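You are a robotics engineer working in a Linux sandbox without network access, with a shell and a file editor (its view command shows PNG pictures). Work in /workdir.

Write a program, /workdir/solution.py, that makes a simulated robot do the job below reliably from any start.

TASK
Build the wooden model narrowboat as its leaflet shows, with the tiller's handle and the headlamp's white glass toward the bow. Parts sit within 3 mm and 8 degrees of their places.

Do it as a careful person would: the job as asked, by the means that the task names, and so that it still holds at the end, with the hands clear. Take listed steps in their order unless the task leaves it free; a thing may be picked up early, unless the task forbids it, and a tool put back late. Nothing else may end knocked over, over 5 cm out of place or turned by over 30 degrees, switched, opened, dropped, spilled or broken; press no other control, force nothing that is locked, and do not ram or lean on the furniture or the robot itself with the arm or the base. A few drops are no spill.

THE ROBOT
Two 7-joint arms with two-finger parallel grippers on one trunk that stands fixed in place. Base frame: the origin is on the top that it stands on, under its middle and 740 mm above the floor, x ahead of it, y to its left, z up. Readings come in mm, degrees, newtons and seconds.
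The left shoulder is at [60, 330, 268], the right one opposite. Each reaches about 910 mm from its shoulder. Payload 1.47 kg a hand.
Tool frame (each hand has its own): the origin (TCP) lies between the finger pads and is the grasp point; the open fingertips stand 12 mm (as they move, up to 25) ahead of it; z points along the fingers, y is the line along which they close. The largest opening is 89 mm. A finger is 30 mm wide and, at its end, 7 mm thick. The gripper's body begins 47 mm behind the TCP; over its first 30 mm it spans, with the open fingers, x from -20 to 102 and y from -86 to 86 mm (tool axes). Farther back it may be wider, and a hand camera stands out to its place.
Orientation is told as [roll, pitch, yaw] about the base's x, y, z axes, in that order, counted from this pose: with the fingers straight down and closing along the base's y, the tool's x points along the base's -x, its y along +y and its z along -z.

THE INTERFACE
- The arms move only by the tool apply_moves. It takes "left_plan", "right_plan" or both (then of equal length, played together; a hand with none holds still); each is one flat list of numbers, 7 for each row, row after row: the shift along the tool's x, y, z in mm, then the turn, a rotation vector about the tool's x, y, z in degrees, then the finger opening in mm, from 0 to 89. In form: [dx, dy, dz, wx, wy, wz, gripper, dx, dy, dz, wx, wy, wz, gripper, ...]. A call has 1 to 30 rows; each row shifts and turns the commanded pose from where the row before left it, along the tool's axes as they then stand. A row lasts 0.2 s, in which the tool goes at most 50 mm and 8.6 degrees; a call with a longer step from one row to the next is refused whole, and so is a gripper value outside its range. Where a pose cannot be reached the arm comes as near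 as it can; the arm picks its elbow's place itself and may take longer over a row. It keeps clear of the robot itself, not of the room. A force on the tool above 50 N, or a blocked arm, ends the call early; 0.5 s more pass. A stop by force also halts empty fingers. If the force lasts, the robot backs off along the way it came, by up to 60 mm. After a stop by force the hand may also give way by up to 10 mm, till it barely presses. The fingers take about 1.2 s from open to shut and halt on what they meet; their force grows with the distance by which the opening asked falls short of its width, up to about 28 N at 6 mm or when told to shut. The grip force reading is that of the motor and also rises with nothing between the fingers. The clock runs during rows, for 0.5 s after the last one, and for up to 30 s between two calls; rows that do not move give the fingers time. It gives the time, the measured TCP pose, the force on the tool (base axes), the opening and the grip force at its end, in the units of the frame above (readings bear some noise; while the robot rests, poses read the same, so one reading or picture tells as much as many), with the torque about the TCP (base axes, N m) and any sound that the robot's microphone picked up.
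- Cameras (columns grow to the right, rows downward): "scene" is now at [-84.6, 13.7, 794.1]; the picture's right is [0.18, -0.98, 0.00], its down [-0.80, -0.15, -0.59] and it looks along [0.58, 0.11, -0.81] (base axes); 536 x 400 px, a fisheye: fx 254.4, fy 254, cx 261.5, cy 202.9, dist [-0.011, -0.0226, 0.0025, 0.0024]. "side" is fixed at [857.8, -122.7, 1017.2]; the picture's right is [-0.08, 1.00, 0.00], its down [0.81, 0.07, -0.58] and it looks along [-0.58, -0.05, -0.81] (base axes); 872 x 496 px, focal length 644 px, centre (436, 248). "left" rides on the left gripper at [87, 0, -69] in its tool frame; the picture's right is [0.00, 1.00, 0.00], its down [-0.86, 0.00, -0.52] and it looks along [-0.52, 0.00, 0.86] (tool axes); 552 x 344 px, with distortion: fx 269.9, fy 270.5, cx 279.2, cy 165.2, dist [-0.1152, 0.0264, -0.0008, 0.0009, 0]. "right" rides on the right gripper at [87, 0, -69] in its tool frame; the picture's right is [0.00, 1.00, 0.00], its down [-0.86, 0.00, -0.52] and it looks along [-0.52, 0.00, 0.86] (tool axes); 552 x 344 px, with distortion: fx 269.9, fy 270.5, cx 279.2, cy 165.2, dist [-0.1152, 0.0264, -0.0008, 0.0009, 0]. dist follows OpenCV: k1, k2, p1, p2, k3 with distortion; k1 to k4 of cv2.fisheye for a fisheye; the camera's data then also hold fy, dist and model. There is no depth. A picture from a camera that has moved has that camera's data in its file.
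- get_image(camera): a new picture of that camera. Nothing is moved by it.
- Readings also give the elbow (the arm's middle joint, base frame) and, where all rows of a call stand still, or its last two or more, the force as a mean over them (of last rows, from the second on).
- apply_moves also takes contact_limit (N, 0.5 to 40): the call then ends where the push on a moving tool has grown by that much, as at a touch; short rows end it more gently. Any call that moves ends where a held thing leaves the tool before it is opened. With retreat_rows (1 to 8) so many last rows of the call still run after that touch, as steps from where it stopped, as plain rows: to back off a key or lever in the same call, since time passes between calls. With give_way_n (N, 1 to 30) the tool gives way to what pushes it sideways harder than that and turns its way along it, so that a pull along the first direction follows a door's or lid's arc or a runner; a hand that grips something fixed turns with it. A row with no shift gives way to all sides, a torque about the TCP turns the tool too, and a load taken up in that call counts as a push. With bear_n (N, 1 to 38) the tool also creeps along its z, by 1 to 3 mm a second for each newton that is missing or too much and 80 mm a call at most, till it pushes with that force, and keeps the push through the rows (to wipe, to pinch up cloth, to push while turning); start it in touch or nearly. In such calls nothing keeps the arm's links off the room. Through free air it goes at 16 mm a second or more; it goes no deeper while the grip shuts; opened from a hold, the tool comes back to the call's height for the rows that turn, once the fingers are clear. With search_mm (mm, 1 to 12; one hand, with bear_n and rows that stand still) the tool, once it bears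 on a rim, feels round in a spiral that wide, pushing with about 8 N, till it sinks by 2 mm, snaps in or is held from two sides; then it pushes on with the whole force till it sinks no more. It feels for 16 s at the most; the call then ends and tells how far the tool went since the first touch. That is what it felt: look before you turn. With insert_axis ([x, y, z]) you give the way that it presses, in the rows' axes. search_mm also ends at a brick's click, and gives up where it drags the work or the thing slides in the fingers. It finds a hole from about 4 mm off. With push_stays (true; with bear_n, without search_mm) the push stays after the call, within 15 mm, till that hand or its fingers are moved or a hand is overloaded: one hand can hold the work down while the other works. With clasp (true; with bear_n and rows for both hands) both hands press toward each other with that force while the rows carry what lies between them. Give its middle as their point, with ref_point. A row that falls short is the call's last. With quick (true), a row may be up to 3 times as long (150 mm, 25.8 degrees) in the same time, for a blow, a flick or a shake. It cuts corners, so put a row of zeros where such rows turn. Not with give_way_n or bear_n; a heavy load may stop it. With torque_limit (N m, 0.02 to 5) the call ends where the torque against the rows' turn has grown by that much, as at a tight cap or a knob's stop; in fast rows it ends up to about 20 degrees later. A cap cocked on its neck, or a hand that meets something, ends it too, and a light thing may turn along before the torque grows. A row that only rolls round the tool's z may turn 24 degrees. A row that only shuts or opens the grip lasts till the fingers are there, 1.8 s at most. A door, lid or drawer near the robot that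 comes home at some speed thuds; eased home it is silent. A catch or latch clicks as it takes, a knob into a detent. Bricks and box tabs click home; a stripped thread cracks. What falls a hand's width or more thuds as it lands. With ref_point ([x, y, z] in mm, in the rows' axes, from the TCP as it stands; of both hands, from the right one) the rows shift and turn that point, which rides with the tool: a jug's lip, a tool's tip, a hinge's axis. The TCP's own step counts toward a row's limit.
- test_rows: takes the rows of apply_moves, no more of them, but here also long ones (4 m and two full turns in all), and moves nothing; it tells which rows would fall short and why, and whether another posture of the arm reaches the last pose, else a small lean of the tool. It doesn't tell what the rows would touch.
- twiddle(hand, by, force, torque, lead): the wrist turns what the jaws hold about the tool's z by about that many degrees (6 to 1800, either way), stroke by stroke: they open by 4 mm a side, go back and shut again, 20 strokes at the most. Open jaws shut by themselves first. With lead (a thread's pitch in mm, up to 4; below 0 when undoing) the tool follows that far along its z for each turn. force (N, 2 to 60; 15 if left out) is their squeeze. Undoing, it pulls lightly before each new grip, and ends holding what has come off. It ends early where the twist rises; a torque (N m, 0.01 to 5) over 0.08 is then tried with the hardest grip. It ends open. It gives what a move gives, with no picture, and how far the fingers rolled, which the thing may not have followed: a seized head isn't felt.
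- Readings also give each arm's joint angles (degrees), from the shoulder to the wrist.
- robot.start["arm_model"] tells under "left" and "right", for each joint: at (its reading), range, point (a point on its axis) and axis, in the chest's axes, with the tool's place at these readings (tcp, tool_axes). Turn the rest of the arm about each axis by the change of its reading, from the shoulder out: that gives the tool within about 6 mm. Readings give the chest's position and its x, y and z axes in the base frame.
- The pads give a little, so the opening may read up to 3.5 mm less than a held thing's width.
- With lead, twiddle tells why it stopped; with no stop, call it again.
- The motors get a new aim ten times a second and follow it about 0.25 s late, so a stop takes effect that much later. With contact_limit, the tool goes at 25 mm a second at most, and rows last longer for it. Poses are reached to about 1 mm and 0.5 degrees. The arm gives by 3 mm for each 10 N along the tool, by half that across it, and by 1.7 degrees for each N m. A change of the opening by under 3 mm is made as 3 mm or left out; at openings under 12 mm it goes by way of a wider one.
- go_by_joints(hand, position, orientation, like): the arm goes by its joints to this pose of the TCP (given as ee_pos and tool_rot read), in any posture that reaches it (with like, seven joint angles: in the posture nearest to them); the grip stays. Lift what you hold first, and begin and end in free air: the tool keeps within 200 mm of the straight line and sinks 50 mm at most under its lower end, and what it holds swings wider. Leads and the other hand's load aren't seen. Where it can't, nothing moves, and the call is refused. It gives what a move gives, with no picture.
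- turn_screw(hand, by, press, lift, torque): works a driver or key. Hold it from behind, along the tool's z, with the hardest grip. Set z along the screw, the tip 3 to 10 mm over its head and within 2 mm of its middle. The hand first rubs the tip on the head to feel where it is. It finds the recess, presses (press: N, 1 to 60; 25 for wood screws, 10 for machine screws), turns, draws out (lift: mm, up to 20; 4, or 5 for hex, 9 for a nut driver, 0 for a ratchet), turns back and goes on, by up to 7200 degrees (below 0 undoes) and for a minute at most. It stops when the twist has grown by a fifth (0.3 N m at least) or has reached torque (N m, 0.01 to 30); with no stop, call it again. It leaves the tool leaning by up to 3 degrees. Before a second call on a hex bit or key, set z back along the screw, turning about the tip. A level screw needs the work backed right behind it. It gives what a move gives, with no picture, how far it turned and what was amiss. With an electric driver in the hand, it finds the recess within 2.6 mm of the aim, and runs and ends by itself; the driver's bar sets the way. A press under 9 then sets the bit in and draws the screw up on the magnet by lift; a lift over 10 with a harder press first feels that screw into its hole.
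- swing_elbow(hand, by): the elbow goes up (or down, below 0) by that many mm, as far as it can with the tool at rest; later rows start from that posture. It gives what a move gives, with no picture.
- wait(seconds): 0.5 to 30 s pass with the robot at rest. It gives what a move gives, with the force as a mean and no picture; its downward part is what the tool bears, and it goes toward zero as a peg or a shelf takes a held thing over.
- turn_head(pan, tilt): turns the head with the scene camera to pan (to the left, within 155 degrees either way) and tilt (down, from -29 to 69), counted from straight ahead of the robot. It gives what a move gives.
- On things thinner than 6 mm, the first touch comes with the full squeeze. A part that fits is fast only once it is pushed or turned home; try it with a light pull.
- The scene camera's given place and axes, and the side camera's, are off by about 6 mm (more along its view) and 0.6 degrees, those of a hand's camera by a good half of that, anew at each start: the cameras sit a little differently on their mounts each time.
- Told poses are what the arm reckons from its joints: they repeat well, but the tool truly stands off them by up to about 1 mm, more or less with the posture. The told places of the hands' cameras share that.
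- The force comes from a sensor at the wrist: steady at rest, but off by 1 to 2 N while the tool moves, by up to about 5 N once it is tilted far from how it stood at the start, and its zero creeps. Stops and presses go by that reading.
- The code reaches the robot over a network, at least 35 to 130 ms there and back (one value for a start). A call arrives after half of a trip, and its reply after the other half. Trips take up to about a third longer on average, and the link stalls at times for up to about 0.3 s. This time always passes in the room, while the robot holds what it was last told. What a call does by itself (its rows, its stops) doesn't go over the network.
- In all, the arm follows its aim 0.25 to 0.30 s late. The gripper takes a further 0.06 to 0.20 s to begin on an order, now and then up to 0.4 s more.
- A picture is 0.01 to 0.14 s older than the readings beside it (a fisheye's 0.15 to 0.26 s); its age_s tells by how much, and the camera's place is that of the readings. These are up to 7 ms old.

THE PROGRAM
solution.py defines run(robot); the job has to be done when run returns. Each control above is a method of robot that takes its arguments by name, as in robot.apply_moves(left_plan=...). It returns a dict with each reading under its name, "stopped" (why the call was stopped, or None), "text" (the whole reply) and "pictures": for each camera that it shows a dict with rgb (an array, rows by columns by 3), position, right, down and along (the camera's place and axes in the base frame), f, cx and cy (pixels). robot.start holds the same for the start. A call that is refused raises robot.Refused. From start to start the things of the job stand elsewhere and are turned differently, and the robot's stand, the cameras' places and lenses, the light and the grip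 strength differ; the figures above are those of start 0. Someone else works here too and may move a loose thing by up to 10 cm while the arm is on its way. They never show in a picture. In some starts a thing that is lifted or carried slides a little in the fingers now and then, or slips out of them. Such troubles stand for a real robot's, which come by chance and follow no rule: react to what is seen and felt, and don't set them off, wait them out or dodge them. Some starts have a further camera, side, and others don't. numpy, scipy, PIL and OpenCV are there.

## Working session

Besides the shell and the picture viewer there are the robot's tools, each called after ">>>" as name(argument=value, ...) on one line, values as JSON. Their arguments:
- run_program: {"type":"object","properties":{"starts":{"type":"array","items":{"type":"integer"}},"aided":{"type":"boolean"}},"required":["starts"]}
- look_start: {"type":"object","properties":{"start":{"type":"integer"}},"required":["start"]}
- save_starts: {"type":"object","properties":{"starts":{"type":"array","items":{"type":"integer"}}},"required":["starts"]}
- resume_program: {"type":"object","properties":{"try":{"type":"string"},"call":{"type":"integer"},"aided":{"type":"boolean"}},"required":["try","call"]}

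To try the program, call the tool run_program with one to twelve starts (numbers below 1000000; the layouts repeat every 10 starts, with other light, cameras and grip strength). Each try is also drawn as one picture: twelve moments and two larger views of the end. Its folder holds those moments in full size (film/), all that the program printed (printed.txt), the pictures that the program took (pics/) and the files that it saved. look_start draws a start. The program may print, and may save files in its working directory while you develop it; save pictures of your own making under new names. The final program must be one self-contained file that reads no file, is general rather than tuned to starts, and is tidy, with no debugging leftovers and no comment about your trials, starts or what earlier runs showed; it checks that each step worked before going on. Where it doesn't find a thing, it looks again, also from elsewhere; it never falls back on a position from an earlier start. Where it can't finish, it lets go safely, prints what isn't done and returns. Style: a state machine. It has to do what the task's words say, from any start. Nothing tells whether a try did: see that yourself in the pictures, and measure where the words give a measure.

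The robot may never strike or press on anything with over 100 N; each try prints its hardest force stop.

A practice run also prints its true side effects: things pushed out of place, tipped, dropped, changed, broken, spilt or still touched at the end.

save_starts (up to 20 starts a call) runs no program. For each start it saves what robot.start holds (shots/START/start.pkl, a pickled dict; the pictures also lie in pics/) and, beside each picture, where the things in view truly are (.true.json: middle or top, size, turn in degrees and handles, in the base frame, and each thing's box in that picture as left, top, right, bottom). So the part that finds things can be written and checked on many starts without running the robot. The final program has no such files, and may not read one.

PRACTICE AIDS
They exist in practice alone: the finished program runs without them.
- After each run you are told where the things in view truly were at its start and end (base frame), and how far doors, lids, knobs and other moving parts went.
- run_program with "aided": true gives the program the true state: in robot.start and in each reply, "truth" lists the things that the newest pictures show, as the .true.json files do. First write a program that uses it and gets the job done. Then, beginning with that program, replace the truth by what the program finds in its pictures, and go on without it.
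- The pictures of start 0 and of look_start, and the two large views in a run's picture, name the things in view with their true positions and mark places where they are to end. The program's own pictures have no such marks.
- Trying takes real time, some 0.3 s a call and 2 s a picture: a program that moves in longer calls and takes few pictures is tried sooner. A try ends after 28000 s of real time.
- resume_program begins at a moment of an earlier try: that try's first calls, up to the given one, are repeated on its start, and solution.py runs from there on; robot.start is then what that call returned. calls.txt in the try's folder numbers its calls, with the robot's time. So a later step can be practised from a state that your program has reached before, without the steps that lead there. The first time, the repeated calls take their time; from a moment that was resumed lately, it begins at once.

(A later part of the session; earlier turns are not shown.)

```bash
cd /workdir && cat src/g_grasp.py
```

```text
# ---------------------------------------------------------------- planning how to move a part

PAD_SETBACK = 1.4  # the pads end this far behind the fingertips
STAND_OFF, LIFT, HOVER = 55.0, 45.0, 14.0
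REGRASP = 15.0  # the cost of taking a part once more
SLACK = 4.0  # room between each finger and a part that is let go


@dataclasses.dataclass(eq=False)
class Hold:
    """A way to hold a part."""
    flaw: float
    pinch: Pinch
    tool: np.ndarray  # the tool's pose in the part's frame


@dataclasses.dataclass(eq=False)
class Stop:
    """One end of a plan: where the part is, and how the arm works there."""
    cost: float
    pose: np.ndarray
    opening: float
    way: np.ndarray  # the direction in which the open fingers get clear of the part
    posture: np.ndarray = None


@dataclasses.dataclass(eq=False)
class Plan:
    """How one arm takes a part and where it sets it down."""
    cost: float
    arm: Arm
    hold: Hold
    take: Stop
    leave: Stop
    inserted: bool  # whether the part goes into its seat, and not only to a handier place

    def tool(self, stop):
        return stop.pose @ self.hold.tool


def finger_places(pinch, axes, floors):
    """Yields how poorly and where the tool, turned to `axes` in the part's frame, can grip a pinch.

    After the best place come others, to either side of it and less deep, for where room is short.
    `floors` lists the planes, as upward direction and level, that the fingertips have to stay above.
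    """
    least, most = np.array(pinch.least, float), np.array(pinch.most, float)
    middle, sides = (least + most) / 2, most - least > 1
    patch = np.stack(np.meshgrid(*map(np.linspace, least, most, np.where(sides, 27 // sides.sum() ** 2 + 2, 1))), -1)
    patch = (patch.reshape(-1, 3) - middle) @ axes
    tips = np.mgrid[-16:16.1:1, 0:1, -14:22:0.5].reshape(3, -1).T
    behind = tips[:, None, 2] - PAD_SETBACK - patch[:, 2]
    inside = np.minimum(PAD_HALF_WIDTH - abs(tips[:, None, 0] - patch[:, 0]), np.minimum(behind, PAD_LENGTH - behind))
    covered = np.clip(inside / 3, 0, 1).mean(1)
    span = covered ** (1 / sides.sum()) * np.linalg.norm(most - least)
    half = np.array([PAD_HALF_WIDTH, pinch.width / 2 + 7, 0])
    heights = np.array([(middle + tips @ axes.T) @ up - abs(up @ axes) @ half - level for up, level in floors])
    flaws = 160 / (span + 1e-6) + 10 * (1 - covered) + 0.4 * (np.clip(4.5 - heights, 0, None) ** 2).sum(0)
    flaws[(heights.min(0) < 1) | (span < 3)] = np.inf
    flaws += 0.1 * abs(tips[:, 0]) + 0.05 * tips[:, 2]
    aside, _, deeper = (tips - tips[flaws.argmin()]).T
    for penalty, allowed in ((0, True), (14, aside >= 5), (14, aside <= -5), (14, deeper <= -10)):
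        costs = np.where(allowed, flaws + penalty, np.inf)
        if costs.min() < flaws.min() + 30:
            yield costs.min(), frame(middle + axes @ (tips[costs.argmin()] - Z * tip_reach(pinch.width)), axes)


def floor_under(kind, pose):
    """The plane that a part rests on, in its own frame: upward direction and level."""
    sunk = pose[2, 2] > 0.99 and pose[2, 3] > BOARD_HEIGHT - 3
    return pose[2, :3], 0.0 if sunk else (kind.shape.corners @ pose[2, :3]).min()


def holds(pinches, floors):
    """Yields the ways to hold a part that goes from one floor to another."""
    (up, _), (later_up, _) = floors
    for pinch in pinches:
        if abs(pinch.axis @ up) < 0.75 and abs(pinch.axis @ later_up) < 0.45:
            for side, lean in itertools.product((1, -1), range(-75, 76, 15)):
                ahead = carry(turn(pinch.axis * lean), unit(pinch.axis * (up @ pinch.axis) - up))
                if ahead @ later_up < 0.03:
                    axes = np.c_[np.cross(side * pinch.axis, ahead), side * pinch.axis, ahead]
                    for flaw, tool in finger_places(pinch, axes, floors + pinch.ledges):
                        yield Hold(5 * pinch.flaw + flaw, pinch, tool)


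def rough_pinches(kind, pose):
    """Pinches from all round, square to its faces or not: good enough to bring a part into the open."""
    shape, up = kind.shape, pose[2, :3]
    half = abs(up) * np.ptp(shape.corners @ up) / 2
    for heading in range(0, 180, 15):
        axis, across = (carry(turn(Z * heading), [X, Y]) @ pose[:3, :3])
        points = shape.skin - shape.centre
        reach = points[abs(points @ across) < PAD_HALF_WIDTH + 2] @ axis
        middle = shape.centre + axis * (reach.min() + reach.max()) / 2
        if np.ptp(reach) < WIDEST - 10:
            yield Pinch(axis, np.ptp(reach), middle - half, middle + half, 8, rough=True)


def unhandiness(tool, aiming=False):
    """A cost for how far a tool leans, and for how flat its camera looks at what it holds or is `aiming` at."""
    elevation = 90 - angle_between(tool[:3, :3] @ CAMERA_PLACE, Z)
    if elevation < 4 and aiming:
        return np.inf
    return (angle_between(tool[:3, 2], -Z) / 17) ** 2 + 0.6 * max(0, 37 - elevation)


def crowding(tools, opening, solids, wanted=6.0):
    """A cost for how little room the hand has in some poses, floors aside; infinite where it would touch."""
    blades, body = hand_points(round(opening))
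    hand, spare, tight = np.vstack([blades, body]), np.repeat([0, 3], [len(blades), len(body)]), []
    for tool in tools:
        points = carry(tool, hand)
        gaps = points[:, 2] - spare
        if gaps.min() < 0.5 or (gaps := clearance(solids, points, 9) - spare).min() < 0.5:
            return np.inf
        tight.append(points[gaps < wanted])
    tight = np.vstack(tight)
    return 1.5 * max(0, wanted - clearance(solids, tight + 3.5 * Z, 9).min()) ** 1.5 if len(tight) else 0.0


def along(tool, way, distances):
    return [frame(way * distance) @ tool for distance in distances]


def cheapest(choices):
    return min(filter(None, choices), key=lambda choice: choice.cost, default=None)


class Site:
    """Poses of a part, all with the same side up, any of which will do as one end of a plan."""

    def __init__(self, shape, poses, judge):
        self.poses, self.stops = poses, {}
        solids = functools.cache(lambda k: moved(shape.solids, poses[k]))
        self.judge = functools.cache(lambda k, hold: judge(poses[k], solids(k), hold))


class Planner:
    """Finds the handiest way to bring a loose part to its seat, or else to where that is possible."""

    def __init__(self, bench, thing, seat, barred):
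        self.bench, self.kind, self.barred = bench, thing.kind, barred
        self.pose = rested(thing.kind, thing.pose)
        self.solids, self.coarse = bench.surroundings(thing), bench.obstacles(thing)
        self.seat = self.target([seat @ spin for spin in self.kind.turns])
        # A square peg also goes in askew, and its part can then be taken again from above.
        self.askew = [self.target([seat @ spin]) for spin in QUARTERS[1:] if self.kind in (TILLER, LAMP)]
        # A bow board that lies flat is stood on its peg, high enough for a level hand, and then taken from above.
        self.podiums = [self.target([bench.hull.pose @ flat(x, 0, heading, level + 9) for heading in range(0, 360, 15)])
                        for x, level in ((145, DECK), (48, ROOF_TOP))
                        if self.kind is BOW_BOARD and any(part.centre[2] > level for part in bench.built)]
        self.sockets = self.seat, *self.askew
        self.reseating = functools.cache(lambda site: self.best(self.source(site.poses[0]), self.seat, patience=1))
        self.known_holds = {}

    def taking(self, pose, own, hold):
        """The Stop for taking the part, whose solids are `own`, and the tool poses that it needs; or None."""
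        tool, width = pose @ hold.tool, hold.pinch.width
        path = along(tool, -tool[:3, 2], (0, 18, 36, STAND_OFF))
        for spare, penalty in ((7.5, 0), (4, 6)):
            opening = min(width + 2 * spare, WIDEST)
            cost = penalty + crowding(path, opening, self.solids + own, min(spare, 6))
            if cost < np.inf and (cost := cost + crowding(along(tool, Z, (0, 15, 30)), width, self.solids, 4)) < np.inf:
                return Stop(cost, pose, opening, -tool[:3, 2]), [path[-1], tool, raised(tool, LIFT)]
        return None

    def leaving(self, pose, own, hold):
        """The same for setting the part down."""
        tool, opening = pose @ hold.tool, hold.pinch.width + 2 * SLACK
        cost = crowding(along(tool, Z, (0, 12, 25)), hold.pinch.width, self.solids)
        for way in (unit(Z - tool[:3, 2]), -tool[:3, 2], Z) if cost < np.inf else ():
            path = along(tool, way, (0, 10, 22, 36, STAND_OFF))
            stop = Stop(cost + crowding(path, opening, self.solids + own, 3.5), pose, opening, way)
            if stop.cost < np.inf:
                return stop, [raised(tool, LIFT), tool, path[-1]]
        return None

    def alike(self, pose):
        """The pose, and the others that an upright round part cannot be told from."""
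        upright = self.kind.folds == ROUND and abs(pose[2, 2]) > 0.9999
        return [pose @ spin for spin in self.kind.turns] if upright else [pose]

    def source(self, pose, rough=False):
        return Site(self.kind.shape, [pose] if rough else self.alike(pose), self.taking)

    def target(self, poses):
        return Site(self.kind.shape, poses, self.leaving)

    def stops(self, arm, site, hold, most, postures):
        """Yields stops at up to so many poses of a site, the likeliest first, in up to so many postures each."""
        tools, tries = np.array(site.poses) @ hold.tool, most + 8
        for k in np.argsort(arm.strains(tools)) if len(tools) > 2 else range(len(tools)):
            barred = any(who is arm and max(gap_between(tools[k], other)) < 8 for who, other in self.barred)
            if most and tries and not barred and site.judge(k, hold):
                stop, path = site.judge(k, hold)
                found = arm.postures(path, self.coarse, stop.opening)[:postures]
                most, tries = most - bool(found), tries - 1
                for cost, posture in found:
                    yield dataclasses.replace(stop, cost=stop.cost + 0.25 * cost, posture=posture)

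    def options(self, source, target, pinches):
        """The holds for going from one site to another, each with its least cost, cheapest first."""
        start, end = source.poses[0], target.poses[0]
        floors = floor_under(self.kind, start), floor_under(self.kind, end)
        headroom = round(min(floors[0][1] + start[2, 3], 20))  # beside a narrow support, the fingers can go lower
        key = tuple(pinches), headroom, tuple(np.hstack([*floors[0], *floors[1]]).round(2))
        if key not in self.known_holds:
            self.known_holds[key] = list(holds(pinches, floors))
            if headroom > 8 and start[2, 2] < 0.99:
                self.known_holds[key] += holds(pinches, ((floors[0][0], floors[0][1] - headroom), floors[1]))
        options = [(hold.flaw + unhandiness(start @ hold.tool) + unhandiness(end @ hold.tool, target in self.sockets), hold)
                   for hold in self.known_holds[key]]
        return sorted((option for option in options if option[0] < np.inf), key=lambda option: option[0])

    def best(self, source, target, pinches=None, patience=4):
        """The best plan from one site to another, or None."""
        plans = []
        for least, hold in self.options(source, target, pinches or self.kind.pinches):
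            if len(plans) >= patience or any(plan.cost < least + 10 for plan in plans):
                break
            for arm in self.bench.arms:
                key = arm, hold
                for site in source, target:
                    if key not in site.stops and all(end.stops.get(key, True) for end in (source, target)):
                        site.stops[key] = cheapest(self.stops(arm, site, hold, 2, 1))
                take, leave = source.stops.get(key), target.stops.get(key)
                if take and leave:
                    cost = least + take.cost + leave.cost + 2 * (arm is not self.bench.active)
                    plans.append(Plan(cost, arm, hold, take, leave, target in self.sockets))
        return cheapest(plans)

    def onto_boat(self, pose, patience):
        """The best plan from a pose to the seat, or failing that to where it is upright on the boat; or None."""
        source = self.source(pose)
        plan = self.best(source, self.seat, patience=patience)
        if plan or pose[2, 2] > 0.99:
            return plan
        return cheapest(dataclasses.replace(plan, cost=plan.cost + REGRASP + self.reseating(site).cost)
                        for site in self.askew + self.podiums
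                        if self.reseating(site) and (plan := self.best(source, site, patience=patience)))

    def clearings(self):
        """Open places on the table, the roomiest and handiest first."""
        right, left = self.bench.span
        spots = np.mgrid[120:481:15, max(right + 30, -420):min(left - 15, 420):15, 8:9].reshape(3, -1).T
        room = np.minimum(clearance(self.coarse + TRUNK, spots, 150, -np.inf),
                          clearance(self.bench.background(), spots + 70 * Z, 150, -np.inf))
        columns = np.min([np.linalg.norm(spots - arm.column[0], axis=1) for arm in self.bench.arms], axis=0)
        distance = np.linalg.norm(spots - self.pose[:3, 3], axis=1)
        worth = np.minimum(room, 110) + 0.4 * np.minimum(columns, 290) - 0.03 * distance
        worth[room < min(self.kind.shape.radius + 14, 60)] = -np.inf
        for _ in range(4):
            if worth.max() > -np.inf:
                spot = spots[worth.argmax()]
                yield spot * [1, 1, 0]
                worth[np.linalg.norm(spots - spot, axis=1) < 110] = -np.inf

    def has_room(self, pose):
        points = carry(pose, self.kind.shape.edge[::3])
        right, left = self.bench.span
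        return (clearance(self.coarse + TRUNK, points, 15, -np.inf).min() > 10
                and right - 30 < points[:, 1].min() and points[:, 1].max() < left + 30)

    def shifts(self):
        """Yields ways to put the part down elsewhere: its site now, the pinches, and its pose as let go and after."""
        kind, sides = self.kind, [Thing(self.kind, rest).pose for rest in self.kind.stands]
        tilts = [min(angle_between(carry(spin, side[2, :3]), self.pose[2, :3]) for spin in kind.turns)
                 for side in sides]
        same = kind.grounded(self.pose) if min(tilts) < 1 else sides[np.argmin(tilts)]
        source = self.source(self.pose)
        yield source, kind.pinches, same, same
        yield from ((source, kind.pinches, side, side) for side, tilt in zip(sides, tilts) if tilt > min(tilts))
        for topple in kind.topples:
            yield source, topple.pinches, *(Thing(kind, kind.lying(down)).pose for down in (topple.before, topple.after))
        yield self.source(self.pose, rough=True), tuple(rough_pinches(kind, self.pose)), same, same

    def detour(self):
        """A plan that brings the part to where it can be seated from.

        Failing that, one that leaves it more upright, or at least in the open and turned another way.
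        """
        plans, spots, random = [], list(self.clearings()), self.bench.active.random
        for source, pinches, *sides in self.shifts():
            before, after = (frame(-carry(side, self.kind.shape.centre) * [1, 1, 0]) @ side for side in sides)

            def plan_to(places, patience=4):
                return places and self.best(source, self.target([place @ before for place in places]), pinches, patience)

            for spot in spots:
                places = [flat(*spot[:2], heading) for heading in random.permutation(range(0, 360, 30))]
                places = [place for place in places if self.has_room(place @ after)]
                if not (plan := plan_to(places[:2], 1) or plan_to(places, 1)):
                    continue
                plans.append(dataclasses.replace(plan, cost=plan.cost + random.uniform(1000, 1040) - 300 * after[2, 2]))
                sequels = [sequel.cost if (sequel := self.onto_boat(place @ after, 1)) else np.inf for place in places]
                handy = ([*itertools.compress(places, np.less(sequels, min(sequels) + more))] for more in (12, 60))
                if plan := next(filter(None, map(plan_to, handy)), None):
                    plans.append(dataclasses.replace(plan, cost=plan.cost + REGRASP + min(sequels)))
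                    break
            if any(plan.cost < 190 for plan in plans):
                break
        return cheapest(plans)

    def shorten(self, plan):
        """Chooses the plan's ends so that the part is carried a short way. Returns whether there is a way."""
        arm, hold = plan.arm, plan.hold
        sites = (self.source(plan.take.pose, hold.pinch.rough),
                 self.target([plan.leave.pose @ spin for spin in self.kind.turns[:ROUND if plan.inserted else 1]]))
        ends = [[stop, *self.stops(arm, site, hold, 10, 3)] for stop, site in zip((plan.take, plan.leave), sites)]

        def effort(pair):
            return pair[0].cost + pair[1].cost + 0.1 * Router.SWEEP @ abs(pair[0].posture - pair[1].posture)

        plan.take, plan.leave = min(itertools.product(*ends), key=effort)
        lifted = arm.chain.solve(raised(plan.tool(plan.take), LIFT), plan.take.posture, rounds=8)[0][0]
        hand = hand_outline(hold.pinch.width, carry(inverse(hold.tool), self.kind.shape.edge[::4]))
        return Router(arm, lifted, plan.leave.posture, self.coarse, hand).route(200) is not None

    def plan(self):
        with self.bench.planning():
            for _ in range(4):
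                plan = self.onto_boat(self.pose, 4)
                if not plan or plan.cost > 130:
                    plan = cheapest([plan, self.detour()])
                if not plan or self.shorten(plan):
                    return plan
                self.barred.append((plan.arm, plan.tool(plan.leave)))
                for site in *self.sockets, *self.podiums:
                    site.stops.clear()
        return None
```

```bash
cd /workdir && cat src/h_job.py
```

```text
# ---------------------------------------------------------------- the job

ATTEMPTS = 10  # times that a part is gone for
INSERTIONS = 3  # tries for each time that it is taken
SEARCHES = 5  # of the whole table, for a part that is needed and missing
EARLY_SURVEYS = 4  # by one arm or the other, before work begins with a later part still missing
MISHAPS = 50  # setbacks in all
REVIEWS = 3


class State(enum.Enum):
    (START, SURVEY, TAKE_STOCK, CHOOSE, SEARCH, PLAN, APPROACH, GRASP, CARRY, ALIGN, INSERT, SET_DOWN, RELEASE, CHECK,
     RECOVER, REVIEW, FINISH, DONE) = range(18)


def same_spin(kind, pose, like):
    """The pose, with a round part's turn about its own axis taken from another pose."""
    if kind.folds != ROUND:
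        return pose
    return frame(pose[:3, 3], (swing(like[:3, 2], pose[:3, 2]) @ like)[:3, :3])


def squared(held, pinch):
    """A part's pose in the tool frame once the pads have shut on it."""
    middle, axis = np.add(pinch.least, pinch.most) / 2, held[:3, :3] @ pinch.axis
    return nudge(held, np.r_[-Y * carry(held, middle), rotvec_of(swing(axis, Y * np.sign(axis[1])))], middle)


def fit_held(kind, view, held, pulls):
    """A held part's pose in the tool frame, and whether it has slid from `held`.

    One picture tells only how far it has moved across the line of sight. The rest follows from the `pulls`:
    the directions, in the tool frame, in which its weight has drawn it.
    """
    shape, centre = kind.shape, carry(held, kind.shape.centre)
    across = unit(np.cross(Y, centre - CAMERA_PLACE))
    belief = (stiffness((1.5, 1, 1.5), (0.5, 0.8, 0.5), view.tool[:3, :3])
              + depth_belief(view, carry(view.tool, centre), 0.08))

    def fitted(slide):
        pose = refine(shape, view.tool @ frame(slide) @ held, [view], belief, (), (3, 2, 1.5, 1.5)).pose
        return merit_of(shape, pose, [view], ()) - 0.01 * np.linalg.norm(slide), inverse(view.tool) @ pose

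    pulls = [pull * [1, 0, 1] for pull in pulls if abs(pull @ across) > 0.25]
    slides = [0 * Z] + [pull * length for pull in pulls for length in (3, 6, 9, 12)]
    merit, pose = max(map(fitted, slides), key=lambda pair: pair[0])
    seen = (carry(pose, shape.centre) - centre) @ across
    pull = max(pulls, key=lambda pull: pull @ across * seen, default=0 * Z)
    slid = abs(seen) > 1.1 and pull @ across * seen > 0
    pose = fitted(pull * seen / (pull @ across) if slid else 0 * Z)[1]
    LOG("held", merit, carry(pose, shape.centre) - centre, rotvec_of(pose @ inverse(held)), "slid" * int(slid))
    SHOW("held", view, [(shape, view.tool @ pose)])
    return same_spin(kind, pose, held), slid


class Job:
    """The state machine. Each state is a method that returns the next state."""

    def __init__(self, robot):
        self.robot, self.bench = robot, Bench(robot)
        self.step = self.thing = self.course = None
        self.taken = self.held = None  # the held part's pose in the tool frame: since it last slid, and as last seen
        self.leads = []  # places at which to look for what is lost
        self.boat_lost = False
        self.views, self.barred = [], []
        self.attempts = collections.Counter()
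        self.surveys = self.searches = self.insertions = self.returns = self.mishaps = self.reviews = 0

    @property
    def kind(self):
        return STEPS[self.step][0]

    @property
    def arm(self):
        return self.bench.active

    def run(self, state=State.START):
        while state is not State.DONE:
            state = self.advance(state)

    def advance(self, state):
        try:
            return getattr(self, state.name.lower())()
        except (Trouble, self.robot.Refused) as trouble:
            print(f"Setback in {state.name}: {trouble}")
            LOG("TROUBLE", trouble)
            self.mishaps += 1
            if self.mishaps > MISHAPS:
                return State.FINISH
            return State.SURVEY if state in (State.START, State.SURVEY) else State.RECOVER

    def move(self, goal, pace=25.0, **options):
        stopped = self.arm.slide(goal, pace, **options)
        if stopped:
            raise Trouble(f"a move of the {self.arm.hand} hand ended early: {stopped}")

    # -- finding

    def start(self):
        for arm in self.bench.arms:
            x, y, z = arm.pose[:3, 3]
            arm.slide(frame((min(x, 360), y, max(z, 330)), arm.pose[:3, :3]))
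        return State.SURVEY

    def survey(self):
        """The arms look the table over in turn, till each has measured its camera against the hull."""
        bench, arm = self.bench, self.bench.arms[self.surveys % 2]
        if len(bench.calibrated) == 2:
            return State.TAKE_STOCK
        if self.surveys >= 8:
            return State.FINISH
        self.surveys += 1
        self.views = self.views[-8:] + bench.survey(arm, (self.surveys - 1) // 2)
        bench.find_fixtures([HULL], self.views)
        if HULL in bench.fixtures and arm not in bench.calibrated:
            bench.calibrate(arm)
            LOG("calibrated", arm.hand, bench.cameras[arm].offset, bench.hull.pose)
        return State.SURVEY

    def take_stock(self):
        self.bench.take_stock(self.views)
        LOG("stock", len(self.bench.things()), "missing", self.bench.missing())
        return State.CHOOSE

    def open_steps(self):
        """The steps that are left and whose seat is there."""
        seated = self.bench.seated
        return [step for step, (_, _, level) in enumerate(STEPS)
                if step not in seated and self.attempts[step] < ATTEMPTS
                and all(earlier in seated for earlier in range(step) if STEPS[earlier][2] < level)]

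    def choose(self):
        if not self.open_steps():
            return State.REVIEW
        self.step = self.open_steps()[0]
        things = [thing for thing in self.bench.loose if thing.kind is self.kind]
        if self.boat_lost or self.bench.missing():
            needed = self.boat_lost or not things
            if self.leads or (self.searches < SEARCHES if needed else self.surveys < EARLY_SURVEYS):
                return State.SEARCH
        if self.boat_lost:
            return State.FINISH
        if not things:
            self.attempts[self.step], self.searches = ATTEMPTS, 0
            return State.CHOOSE
        self.searches = 0
        self.thing = self.thing if self.thing in things else things[0]
        if self.accept():
            return State.CHOOSE
        self.attempts[self.step] += 1
        return State.PLAN

    def search(self):
        """Looks for what is lost: first where it was last known, then all over."""
        bench = self.bench
        if self.leads:
            views = list(bench.circle(self.leads.pop() * [1, 1, 0], 300, 2))
        else:
            views = [view for arm in (self.arm, self.arm.mate) for view in bench.survey(arm, self.surveys // 2)]
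            self.searches, self.surveys = self.searches + 1, self.surveys + 2
            if self.searches == 3:
                bench.loose = []
        self.boat_lost = self.boat_lost and not bench.find_boat(views)
        bench.take_stock(views)
        LOG("stock", [thing for thing in bench.loose if thing.kind is self.kind], "missing", bench.missing())
        return State.CHOOSE

    def drop_record(self):
        self.bench.loose = [thing for thing in self.bench.loose if thing is not self.thing]

    def forget(self):
        """Takes the part as lost, near where it was last known."""
        self.drop_record()
        self.leads = self.leads[:self.boat_lost] + [self.thing.centre]

    def note(self, pose):
        """Takes the part as lying loose in that pose."""
        self.drop_record()
        self.thing = Thing(self.kind, pose)
        self.bench.loose.append(self.thing)

    def accept(self):
        """Takes the step as done if its part is in its seat."""
        if not self.bench.in_seat(self.step, self.thing.pose):
            return False
        self.drop_record()
        self.bench.seated.add(self.step)
        self.bench.place_boat(self.bench.hull.pose)
        self.thing, self.barred = None, []
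        return True

    # -- taking

    def plan(self):
        self.course = Planner(self.bench, self.thing, self.bench.seat(self.step), self.barred).plan()
        if self.course is None:
            self.barred = []
            raise Trouble(f"there is no way to take the {self.kind.name}")
        LOG("plan", self.thing, self.course.arm.hand, self.course.cost, "seat" if self.course.inserted else "detour", self.course.hold.pinch.width, angle_between(self.course.tool(self.course.take)[:3, 2], -Z), angle_between(self.course.tool(self.course.leave)[:3, 2], -Z))
        return State.APPROACH

    def approach(self):
        take, arm = self.course.take, self.course.arm
        self.bench.use(arm)
        arm.set_grip(take.opening)
        if arm.travel(frame(take.way * STAND_OFF) @ self.course.tool(take), take.posture, self.bench.obstacles()):
            return State.GRASP
        self.barred.append((arm, self.course.tool(take)))
        return State.CHOOSE

    def sight(self, pose):
        """Takes a picture and returns the loose part's pose near the given one, or None if it is not there."""
        kind, screens, first = self.kind, solids_of(self.bench.things(self.thing)), not self.views
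        self.views.append(self.bench.snap(self.arm))
        belief = stiffness((4, 4, 0.6), (1.5, 1.5, 6) if kind.small else (0.4, 0.4, 3))
        reaches, fits = (12, 7, 4.5, 3, 2, 1.5, 1.5)[kind.small if first else 3:], []
        for spin, handicap in [(np.eye(4), 0)] + [(spin, 0.08) for spin in kind.lookalikes if first]:
            fit = refine(kind.shape, self.course.take.pose @ spin, self.views, belief, screens, reaches,
                         start=pose @ spin)
            fits.append((merit_of(kind.shape, fit.pose, self.views[-1:], screens) - handicap, fit.pose))
        merit, fitted = max(fits, key=lambda pair: pair[0])
        LOG("sight", *[pair[0] for pair in fits], carry(fitted, kind.shape.centre), difference(kind, fitted, pose))
        SHOW("sight", self.views[-1], [(kind.shape, fitted)], screens)
        return same_spin(kind, fitted, pose) if merit > (0.45 if first else 0.15) else None

    def grasp(self):
        arm, take, hold, kind = self.arm, self.course.take, self.course.hold, self.kind
        self.views = []
        pose = self.sight(take.pose)
        if pose is None:
            self.forget()
            return State.CHOOSE
        apart, askew = difference(kind, pose, take.pose)
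        if apart > 6 or askew > 12:
            self.note(pose)
            return State.CHOOSE
        tool = frame(carry(pose, hold.tool[:3, 3]), (rested(kind, pose) @ hold.tool)[:3, :3])
        self.move(frame(take.way * 35) @ tool, 5, contact_limit=8)
        if arm.slide(tool, 5, contact_limit=5):
            LOG("touched", gap_between(arm.pose, tool))
            if gap_between(arm.pose, tool)[0] > 3.5:
                self.barred.append((arm, tool))
                raise Trouble(f"the fingers met something at the {kind.name}")
            arm.slide(frame(take.way) @ arm.pose)
        last = self.sight(pose)
        if last is None or difference(kind, last, pose)[0] > 3.5:
            self.barred.append((arm, tool))
            raise Trouble(f"the {kind.name} is not seen between the fingers")
        arm.set_grip(0)
        LOG("shut", arm.opening, hold.pinch.width, arm.reading("contact_force"))
        if not (arm.opening > 4 if hold.pinch.rough else -3.5 < arm.opening - hold.pinch.width < 2.5):
            self.barred.append((arm, tool))
            raise Trouble(f"the fingers did not shut squarely on the {kind.name}")
        held = inverse(self.views[-1].tool) @ last
        self.taken = self.held = held if hold.pinch.rough else squared(held, hold.pinch)
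        self.drop_record()
        self.insertions = self.returns = 0
        arm.load = carry(self.held, kind.shape.edge[::4])
        self.move(raised(arm.aim, LIFT), 10)
        return State.CARRY

    # -- placing

    @property
    def destination(self):
        """Where the held part goes; after a setback, that is where it came from."""
        return self.course.take if self.returns else self.course.leave

    def carry(self):
        tool = self.course.tool(self.destination)
        if not self.arm.travel(raised(tool, LIFT), self.destination.posture, self.bench.obstacles()):
            self.barred.append((self.arm, tool))
            raise Trouble(f"there is no way to carry the {self.kind.name}")
        return State.ALIGN if self.course.inserted and not self.returns else State.SET_DOWN

    def watch(self):
        """Takes a picture and fits how the part sits in the fingers."""
        view = self.bench.snap(self.arm)
        if self.arm.opening < 4:
            raise Trouble(f"the {self.kind.name} is no longer in the fingers")
        pulls = -self.course.tool(self.course.take)[2, :3], -view.tool[2, :3]
        self.held, slid = fit_held(self.kind, view, self.taken, pulls if angle_between(*pulls) > 20 else pulls[1:])
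        self.taken = self.held if slid else self.taken
        view.fingers += moved(self.kind.shape.solids, view.tool @ self.held)
        self.views.append(view)

    def track_boat(self):
        if not self.bench.track_boat(self.views, STEPS[self.step][2]):
            self.boat_lost, self.leads = True, [self.bench.hull.centre]
            raise Trouble("the boat is not where it was")

    def seat(self):
        """The held part's seat, turned as the part is."""
        part = self.arm.pose @ self.held
        seat = min(self.bench.seat(self.step) @ QUARTERS, key=lambda seat: gap_between(seat, part)[1])
        return same_spin(self.kind, seat, part)

    def home(self, height=0.0):
        """The tool's pose with the held part so high over its seat; till it is low, it shuns its neighbour."""
        shun = self.bench.hull.pose[:3, 0] * AWAY_FROM_NEIGHBOUR.get(self.kind, 0) * (3.0 if height >= HOVER else 0.2)
        return frame(shun + Z * height) @ self.seat() @ inverse(self.held)

    def offset(self):
        """Where the held part is from its seat, in the seat's axes."""
        return (inverse(self.bench.seat(self.step)) @ self.arm.pose @ self.held)[:3, 3]

    def align(self):
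        self.views, above = [], self.arm.aim
        for side in () if self.kind.small else (-1, 1):
            asides = (raised(above, 5) @ frame(Y * side * distance) for distance in (65, 45))
            aside = next((pose for pose in asides if self.arm.can_slide(pose, self.bench.obstacles())), None)
            if aside is not None:
                self.move(aside)
                self.watch()
        if not self.views:
            self.watch()
        self.track_boat()
        self.move(self.home(LIFT))
        self.move(self.home(HOVER), 5, contact_limit=8)
        self.watch()
        self.track_boat()
        return State.INSERT

    def looks_home(self):
        """Whether the held part, which sinks no further, is seen in line with its seat: it may have slid unseen."""
        self.views, centre = [], self.kind.shape.centre
        self.watch()
        self.track_boat()
        part = self.arm.pose @ self.held
        sight = unit(carry(part, centre) - self.views[0].pose[:3, 3])
        sunk = frame(-sight * self.offset()[2] / min(sight[2], -0.3)) @ part
        apart, askew = gap_between(sunk, self.seat(), centre)
        LOG("looks home", self.offset(), apart, askew)
        if apart > 1.8 or askew > 5:
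            return False
        self.held = inverse(self.arm.pose) @ sunk
        return True

    def insert(self):
        arm = self.arm
        self.insertions += 1
        self.move(self.home(11), 2)
        arm.settle(self.home(11))
        free = arm.force
        LOG("after settle", self.offset(), gap_between(self.home(), arm.pose)[1])
        arm.slide(self.home(-4), 1.5, contact_limit=9)
        LOG("descended", self.offset(), arm.force - free)
        for searched in (False, True):
            if 0.5 < self.offset()[2] < 7.3:
                arm.slide(raised(arm.aim, -self.offset()[2] - 6), 1.5, contact_limit=14)
                LOG("pushed", self.offset(), arm.force - free)
            if self.offset()[2] > 3 and not searched:
                down = (arm.pose[:3, :3].T @ -Z).tolist()
                arm.play([[0, 0, 0, 0, 0, 0, arm.grip]] * 3, bear_n=10, search_mm=2.5 + self.insertions,
                         insert_axis=down)
                LOG("searched", self.offset(), arm.force - free)
                arm.relax(free)
            else:
                break
        arm.relax(free)
        if self.offset()[2] < 2.2 or (self.offset()[2] < 5.5 and self.looks_home()):
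            return State.RELEASE
        self.move(raised(arm.pose, HOVER), 4)
        self.move(self.home(LIFT), 8)
        if self.insertions >= INSERTIONS:
            raise Trouble(f"the {self.kind.name} does not go in")
        return State.ALIGN

    def set_down(self):
        self.views = []
        self.watch()
        centre, target, part = self.kind.shape.centre, self.destination.pose, self.arm.pose @ self.held
        part = nudge(part, np.r_[0, 0, 0, rotvec_of(swing(part[:3, :3] @ target[2, :3], Z))], centre)
        tool = frame(carry(target, centre) - carry(part, centre)) @ part @ inverse(self.held)
        if not self.arm.slide(raised(tool, HOVER), 5, contact_limit=6):
            self.arm.slide(raised(tool, -5), 2, contact_limit=3.5)
        return State.RELEASE

    def let_go(self):
        self.arm.set_grip(self.arm.opening + 2 * SLACK)
        self.note(self.arm.pose @ self.held)
        self.held, self.arm.load = None, ()

    def release(self):
        self.let_go()
        self.move(frame(self.destination.way * STAND_OFF) @ self.arm.aim, 8)
        return State.CHECK

    def check(self):
        """Looks at the part that was let go; at one that should be in its seat and seems not to be, from all round."""
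        bench, due = self.bench, self.bench.in_seat(self.step, self.thing.pose, 3)
        steady = due or np.linalg.norm(off_rest(self.kind, self.thing.pose)) < 9
        pose = bench.examine(self.thing, [bench.snap(self.arm)] if steady else [], STEPS[self.step][2] if due else None)
        if due and (pose is None or not bench.in_seat(self.step, pose)):
            pose = bench.examine(self.thing, list(bench.circle(self.thing.centre, 200, 3)), STEPS[self.step][2])
        if pose is None:
            self.forget()
        else:
            self.note(pose)
            LOG("check", carry(inverse(bench.seat(self.step)), pose[:3, 3]), difference(self.kind, pose, bench.seat(self.step)))
        return State.CHOOSE

    # -- setbacks and the end

    def recover(self):
        """Gets the hand free and empty after a setback: a held part goes back to where it was taken."""
        arm = self.arm
        if self.held is not None:
            arm.rest(1.5)
            if arm.opening > 4 and self.returns < 2:
                self.returns += 1
                self.arm.slide(raised(arm.pose, max(0, self.clear_height() - arm.pose[2, 3])), 8)
                return State.CARRY
        self.free_hand()
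        if self.thing:
            self.forget()
        return State.CHOOSE

    def clear_height(self):
        """How high the tool is when lifted over the nearer end of the plan."""
        tools = [self.course.tool(stop) for stop in (self.course.take, self.course.leave)]
        return min(tools, key=lambda tool: gap_between(tool, self.arm.pose)[0])[2, 3] + LIFT

    def free_hand(self):
        """Lowers what the hand holds onto whatever is under it, opens, and draws back from anything near."""
        arm = self.arm
        if self.held is not None:
            if arm.opening > 4:
                arm.slide(raised(arm.pose, -carry(arm.pose, arm.load)[:, 2].min() - 3), 5, contact_limit=4)
            self.let_go()
        elif arm.grip == 0:
            arm.set_grip(max(self.course.take.opening, arm.opening + 2 * SLACK))
        if (arm.margins(arm.joints, self.bench.obstacles(), arm.outline)[0, 1:] < (15, 50)).any():
            arm.slide(frame(unit(Z - 2 * arm.pose[:3, 2]) * STAND_OFF) @ arm.pose, 10)

    def review(self):
        """A last look along the boat: a fitting that is no longer in its seat is sought and put back."""
        bench = self.bench
        self.reviews += 1
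        if self.reviews > REVIEWS or not bench.seated:
            return State.FINISH
        for step, thing in bench.astray():
            print(f"The {thing.kind.name} is not in its seat.")
            bench.seated.remove(step)
            self.leads = [thing.centre]
        bench.place_boat(bench.hull.pose)
        return State.CHOOSE if self.open_steps() else State.FINISH

    def finish(self):
        for tidy in self.free_hand, lambda: self.bench.park(self.arm):
            with contextlib.suppress(Trouble, self.robot.Refused):
                tidy()
        undone = [kind.name for step, (kind, _, _) in enumerate(STEPS) if step not in self.bench.seated]
        print("Not done: " + ", ".join(undone) if undone else "The narrowboat is built.")
        return State.DONE


def run(robot):
    Job(robot).run()
```

```bash
cd /workdir && cat build.py dev/s1.py dev/s2.py dev/s3.py dev/hook.py; cat dev/sub.py; cat dev/lg2.sh dev/lg3.sh; ls dev
```

```text
"""build.py final | dev [extra files]: LOG(/SHOW( lines are dev-only."""
import sys,glob,re
text=''.join(open(f).read() for f in sorted(glob.glob('/workdir/src/*.py')))
if sys.argv[1]=='final':
    text=''.join(l for l in text.splitlines(True) if not re.match(r'\s*(LOG|SHOW)\(',l))
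else:
    text+=open('/workdir/dev/hook.py').read()+''.join(open(f).read() if f[0]!='@' else 'RESUME=%r\n'%glob.glob('/workdir/runs/%s*/ck%s.pkl'%tuple(f[1:].split(':')))[0] for f in sys.argv[2:])
compile(text,'solution.py','exec'); open('/workdir/solution.py','w').write(text); print(len(text.splitlines()),'lines')
def STOP(job,state): return time.time()-_T0>2400
# practice only: lets the held part go in mid-air, to try the recovery
_R=np.random.default_rng(int(time.time()*1000)%100000); _DROPS=collections.Counter()
MOST=lambda job: 1
def STOP(job,state): return time.time()-_T0>4200
def AFTER(robot,n,k,r):
    j=_J[0]
    if j is None or j.held is None or r.get('stopped') or n not in ('go_by_joints','apply_moves') or _DROPS[j.step]>=MOST(j): return r
    st=_J[1].name
    if not j.course.inserted or _R.random()>{'GRASP':0.15,'CARRY':0.3,'ALIGN':0.7}.get(st,0): return r
    _DROPS[j.step]+=1; h=j.arm.hand; T=tool_pose(r[h+'_ee_pos'],r[h+'_tool_rot']); a=_R.uniform(0,7); w=min(89,r[h+'_opening']+22)
    d=T[:3,:3].T@np.array([np.cos(a),np.sin(a),0.3])*(9 if T[2,3]>110 else 4)
    robot.apply_moves(**{h+'_plan':[float(x) for x in [*d,0,0,0,0]*2+[*d,0,0,0,w]*3]})
    r=dict(robot.apply_moves(**{h+'_plan':[0,0,0,0,0,0,0.]})); _N[0]+=2
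    LOG('  DROP',j.kind,st,T[:3,3],'hull',carry(inverse(j.bench.hull.pose),T[:3,3]),r[h+'_opening']); r['stopped']='the held thing left the tool (practice)'
    return r
def run(robot):
    robot=_Spy(robot); job,state,_N[0]=_load(RESUME,robot); _J[0]=job; _J[1:]=[state]; B=job.bench; arm=B.active; arm.set_grip(20); job.step=None
    rng=np.random.default_rng(0); solids=B.obstacles()
    for tilt in (90,84,78,72):
        for _ in range(3000):
            R=turn(Z*rng.uniform(0,360))@tool_pose((0,0,0),(0,tilt,0)); T=frame((rng.uniform(100,520),rng.uniform(-520,420),100))@R
            if T[2,0]<0: raise SystemExit('camera down')
            pts=np.vstack([carry(raised(T,-80),hand_outline(20)),carry(raised(T,-80),[(0,y,-z) for y in (-45,45) for z in (170,220,270)])])
            if clearance(solids+TRUNK,pts,60,-np.inf).min()<12: continue
            P=arm.postures([T,raised(T,-40)],solids)
            if P and P[0][0]<90 and arm.travel(T,P[0][1],solids): break
        else: print('none',tilt); continue
        arm.slide(raised(T,-30),10); arm.rest(); f0,m0=arm.force,arm.reading('moment')
        s=arm.slide(raised(T,-92),2,contact_limit=6); arm.rest(); f,m=arm.force-f0,arm.reading('moment')-m0; Rt=arm.pose[:3,:3]
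        print(tilt,arm.pose[:3,3].round(1),(s or '')[:70],'F',(f@Rt).round(1),'M',(m@Rt*1000).round(0))
        arm.slide(T,10)

import pickle,time,traceback,os,types
_T0=time.time(); _N=[0,0]; _J=[None]; _SEEN=set()
def _f(x):
    if isinstance(x,np.ndarray) and x.shape==(4,4): return f"<{' '.join(f'{v:.2f}' for v in x[:3,3])} | {' '.join(f'{v:.2f}' for v in rotvec_of(x))}>"
    if isinstance(x,np.ndarray): return '['+' '.join(f'{v:.2f}' for v in x.ravel())+']'
    if isinstance(x,(float,np.floating)): return f'{x:.2f}'
    if isinstance(x,(list,tuple)): return '('+' '.join(map(_f,x))+')'
    if isinstance(x,Thing): return f'{x.kind.name}@{_f(x.centre.round(1))}t{angle_between(x.pose[:3,2],Z):.0f}m{x.merit:.2f}'
    if isinstance(x,Kind): return x.name
    return str(x)
def LOG(*a):
    with open('log.txt','a') as f: print(f'{time.time()-_T0:5.0f} c{_N[0]}',*map(_f,a),file=f)
def SHOW(tag,v,items,screens=()):
    s=3; im=cv2.resize(np.clip(v.colours,0,255).astype('u1')[:,:,::-1],None,fx=s,fy=s,interpolation=cv2.INTER_CUBIC)
    for k,(sh,T) in enumerate(items):
        scr=list(screens)+[q for s2,T2 in items[:k] for q in moved(s2.solids,T2)]
        for u in outline(v,sh,T,scr,2)[1]: cv2.circle(im,tuple((((u+.5)*s-.5)*8).astype(int)),7,((0,255,0),(255,0,255),(255,255,0))[k%3],-1,cv2.LINE_AA,3)
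    _N[1]+=1; cv2.imwrite(f'o{_N[1]:03d}_{tag}.jpg',im[::-1,::-1]); LOG('  shown',f'o{_N[1]:03d}')
def _truth(T,j):
    for t in T:
        if j.kind.name in t['name'] and j.held is None and _J[1].name=='SEARCH' and str(t['centre']) not in _SEEN:
            _SEEN.add(str(t['centre'])); LOG('  true-lost',t['name'],np.array(t['centre']),'hull',carry(inverse(j.bench.hull.pose),t['centre']),'tilt',t['tilt'],'yaw',t['yaw'])
        if j.kind.name in t['name'] and j.held is not None:
            P=j.arm.pose@j.held; d=np.array(t['centre'])-carry(P,j.kind.shape.centre)
            if np.linalg.norm(d)<60: LOG('  true-held',d,'tool',d@j.arm.pose[:3,:3],'tilt',t['tilt'],angle_between(P[:3,2],Z),'yaw',t['yaw'],yaw_of(P))
class _Spy:
    def __init__(s,r): s.r=r; s.start=r.start; s.Refused=r.Refused
    def __getattr__(s,n):
        f=getattr(s.r,n)
        def g(**k):
            _N[0]+=1
            try: r=f(**k)
            except s.Refused as e: LOG('  REFUSED',n,str(e)[:300],k.get('hand'),np.array(k.get('like',0)),*[a.joints for a in _J[0].bench.arms]); raise
            r=AFTER(s.r,n,k,r)
            if n=='get_image' and r.get('truth') and _J[0] and _J[0].step is not None: _truth(r['truth'],_J[0])
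            if r.get('stopped'): LOG('  stopped',n,r['stopped'])
            if 'search_mm' in k or 'bear_n' in k or 'heard' in r['text'] or 'sound' in r['text'].lower(): LOG('  text',' / '.join(l for l in r['text'].splitlines() if not l.startswith(('left_','right_','chest','head','time')))[:600])
            return r
        return g
_KINDS={k.name:k for k in PARTS+FIXTURES}
class _P(pickle.Pickler):
    def persistent_id(s,o):
        if isinstance(o,_Spy): return ('robot',)
        if isinstance(o,Kind): return ('kind',o.name)
        if isinstance(o,State): return ('state',o.name)
        if isinstance(o,type) and o.__module__==Kind.__module__: return ('class',o.__name__)
def _load(path,robot):
    class U(pickle.Unpickler):
        def persistent_load(s,p): return robot if p[0]=='robot' else _KINDS[p[1]] if p[0]=='kind' else State[p[1]] if p[0]=='state' else globals()[p[1]]
    return U(open(path,'rb')).load()
RESUME=None
def _mark(job,state):
    LOG('==',state.name, job.kind.name if job.step is not None else '', 't=%.0f'%job.bench.active.readings['time'])
    if state.name in ('CHOOSE','ALIGN','INSERT'):
        v=job.views; job.views=[]; r=job.bench.active.readings; r.pop('pictures',None)
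        _P(open(f'ck{_N[0]}.pkl','wb')).dump((job,state,_N[0])); job.views=v
_step0=Job.advance
def _step(self,state):
    _J[0]=self; _J[1:]=[state]; _mark(self,state)
    if STOP(self,state): return State.DONE
    try: return _step0(self,state)
    except Exception: LOG(traceback.format_exc()); print(traceback.format_exc()[-700:]); return State.DONE
Job.advance=_step
def STOP(job,state): return False
def AFTER(robot,n,k,r): return r
def run(robot):
    robot=_Spy(robot)
    if RESUME:
        job,state,_N[0]=_load(RESUME,robot); job.run(state)
    else: Job(robot).run()
def sub(path, a, b):
    path=path if path[0]=='/' else __import__('glob').glob(f'/workdir/src/{path}*')[0]
    t=open(path).read(); assert t.count(a)==1,(path,t.count(a),a); open(path,'w').write(t.replace(a,b))
def between(path, a, b, new):
    path=path if path[0]=='/' else __import__('glob').glob(f'/workdir/src/{path}*')[0]
    t=open(path).read(); i=t.index(a); j=t.index(b,i); open(path,'w').write(t[:i]+new+t[j:])
#!/bin/bash
# short log: plans, troubles, searches, inserts
grep -E "plan |DROP|true-lost|TROUBLE|stock|inspect|searched|pushed|descended|no route|REFUSED|touched|examine .* 3 |slid|== (FINISH|REVIEW)|Traceback|Error" /workdir/runs/$1*/log.txt | grep -v -E "${2:-NOTHING}" | sed 's/^ *//; s/; the commanded pose.*//; s/\(\.[0-9]\)[0-9]\b/\1/g' | cut -c1-${W:-135}
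#!/bin/bash
# lg3.sh RUN FROM TO : very short log between two calls
grep -E "plan |DROP|true-lost|TROUBLE|inspect|searched|no route|REFUSED|touched|slid|Traceback|Error|check |${X:-NOTHING}" /workdir/runs/$1*/log.txt | awk -v a=${2:-0} -v b=${3:-99999} '{c=substr($2,2)+0} c>=a&&c<=b' | sed -E 's/^ *[0-9]+ //; s/; the commanded pose.*//; s/([0-9]{2})\.[0-9]+/\1/g; s/(\.[0-9])[0-9]\b/\1/g; s/(model|mushroom|cabin|water|life|the|of|held thing) //g; s/ +/ /g; s/TROUBLE.*practice.*/./; s/stopped in row.*force.*/FORCE/' | grep -v '^c[0-9]* \.$' | awk '{k=$0; sub(/^c[0-9]+ /,"",k); gsub(/[-0-9.]+/,"",k); if (k!=p && k!=pp || k!=ppp) print; ppp=pp; pp=p; p=k}' | cut -c1-${W:-110}
cal.pkl
cal0.py
col1.py
col2.py
d1.py
env.py
env2.py
env3.py
final_v1.py
find1.py
find2.py
find3.py
fing1.py
fing2.py
h1.py
h2.py
h3.py
h4.py
h5.py
h6.py
held.pkl
hook.py
k1.py
k2.py
k3.py
k4.py
k5.py
k6.py
kin0.py
leaf1.py
lg.sh
lg2.sh
lg3.sh
lib0.py
lying.pkl
m1.py
m2.py
meas1.py
meas2.py
o1.py
offL0.npy
offL0b.npy
offR4.npy
ov.py
p1.py
p2.py
p3.py
p4.py
pfit.py
pp.sh
prof.py
q1.py
q2.py
q3.py
q4.py
q5.py
q6.py
q7.py
q8.py
q9.py
r1.py
rp.py
s1.py
s2.py
s3.py
src_021
sub.py
t1.py
t2.py
t3.py
t4.py
t5.py
t6.py
t7.py
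t8.py
vis0.py
```

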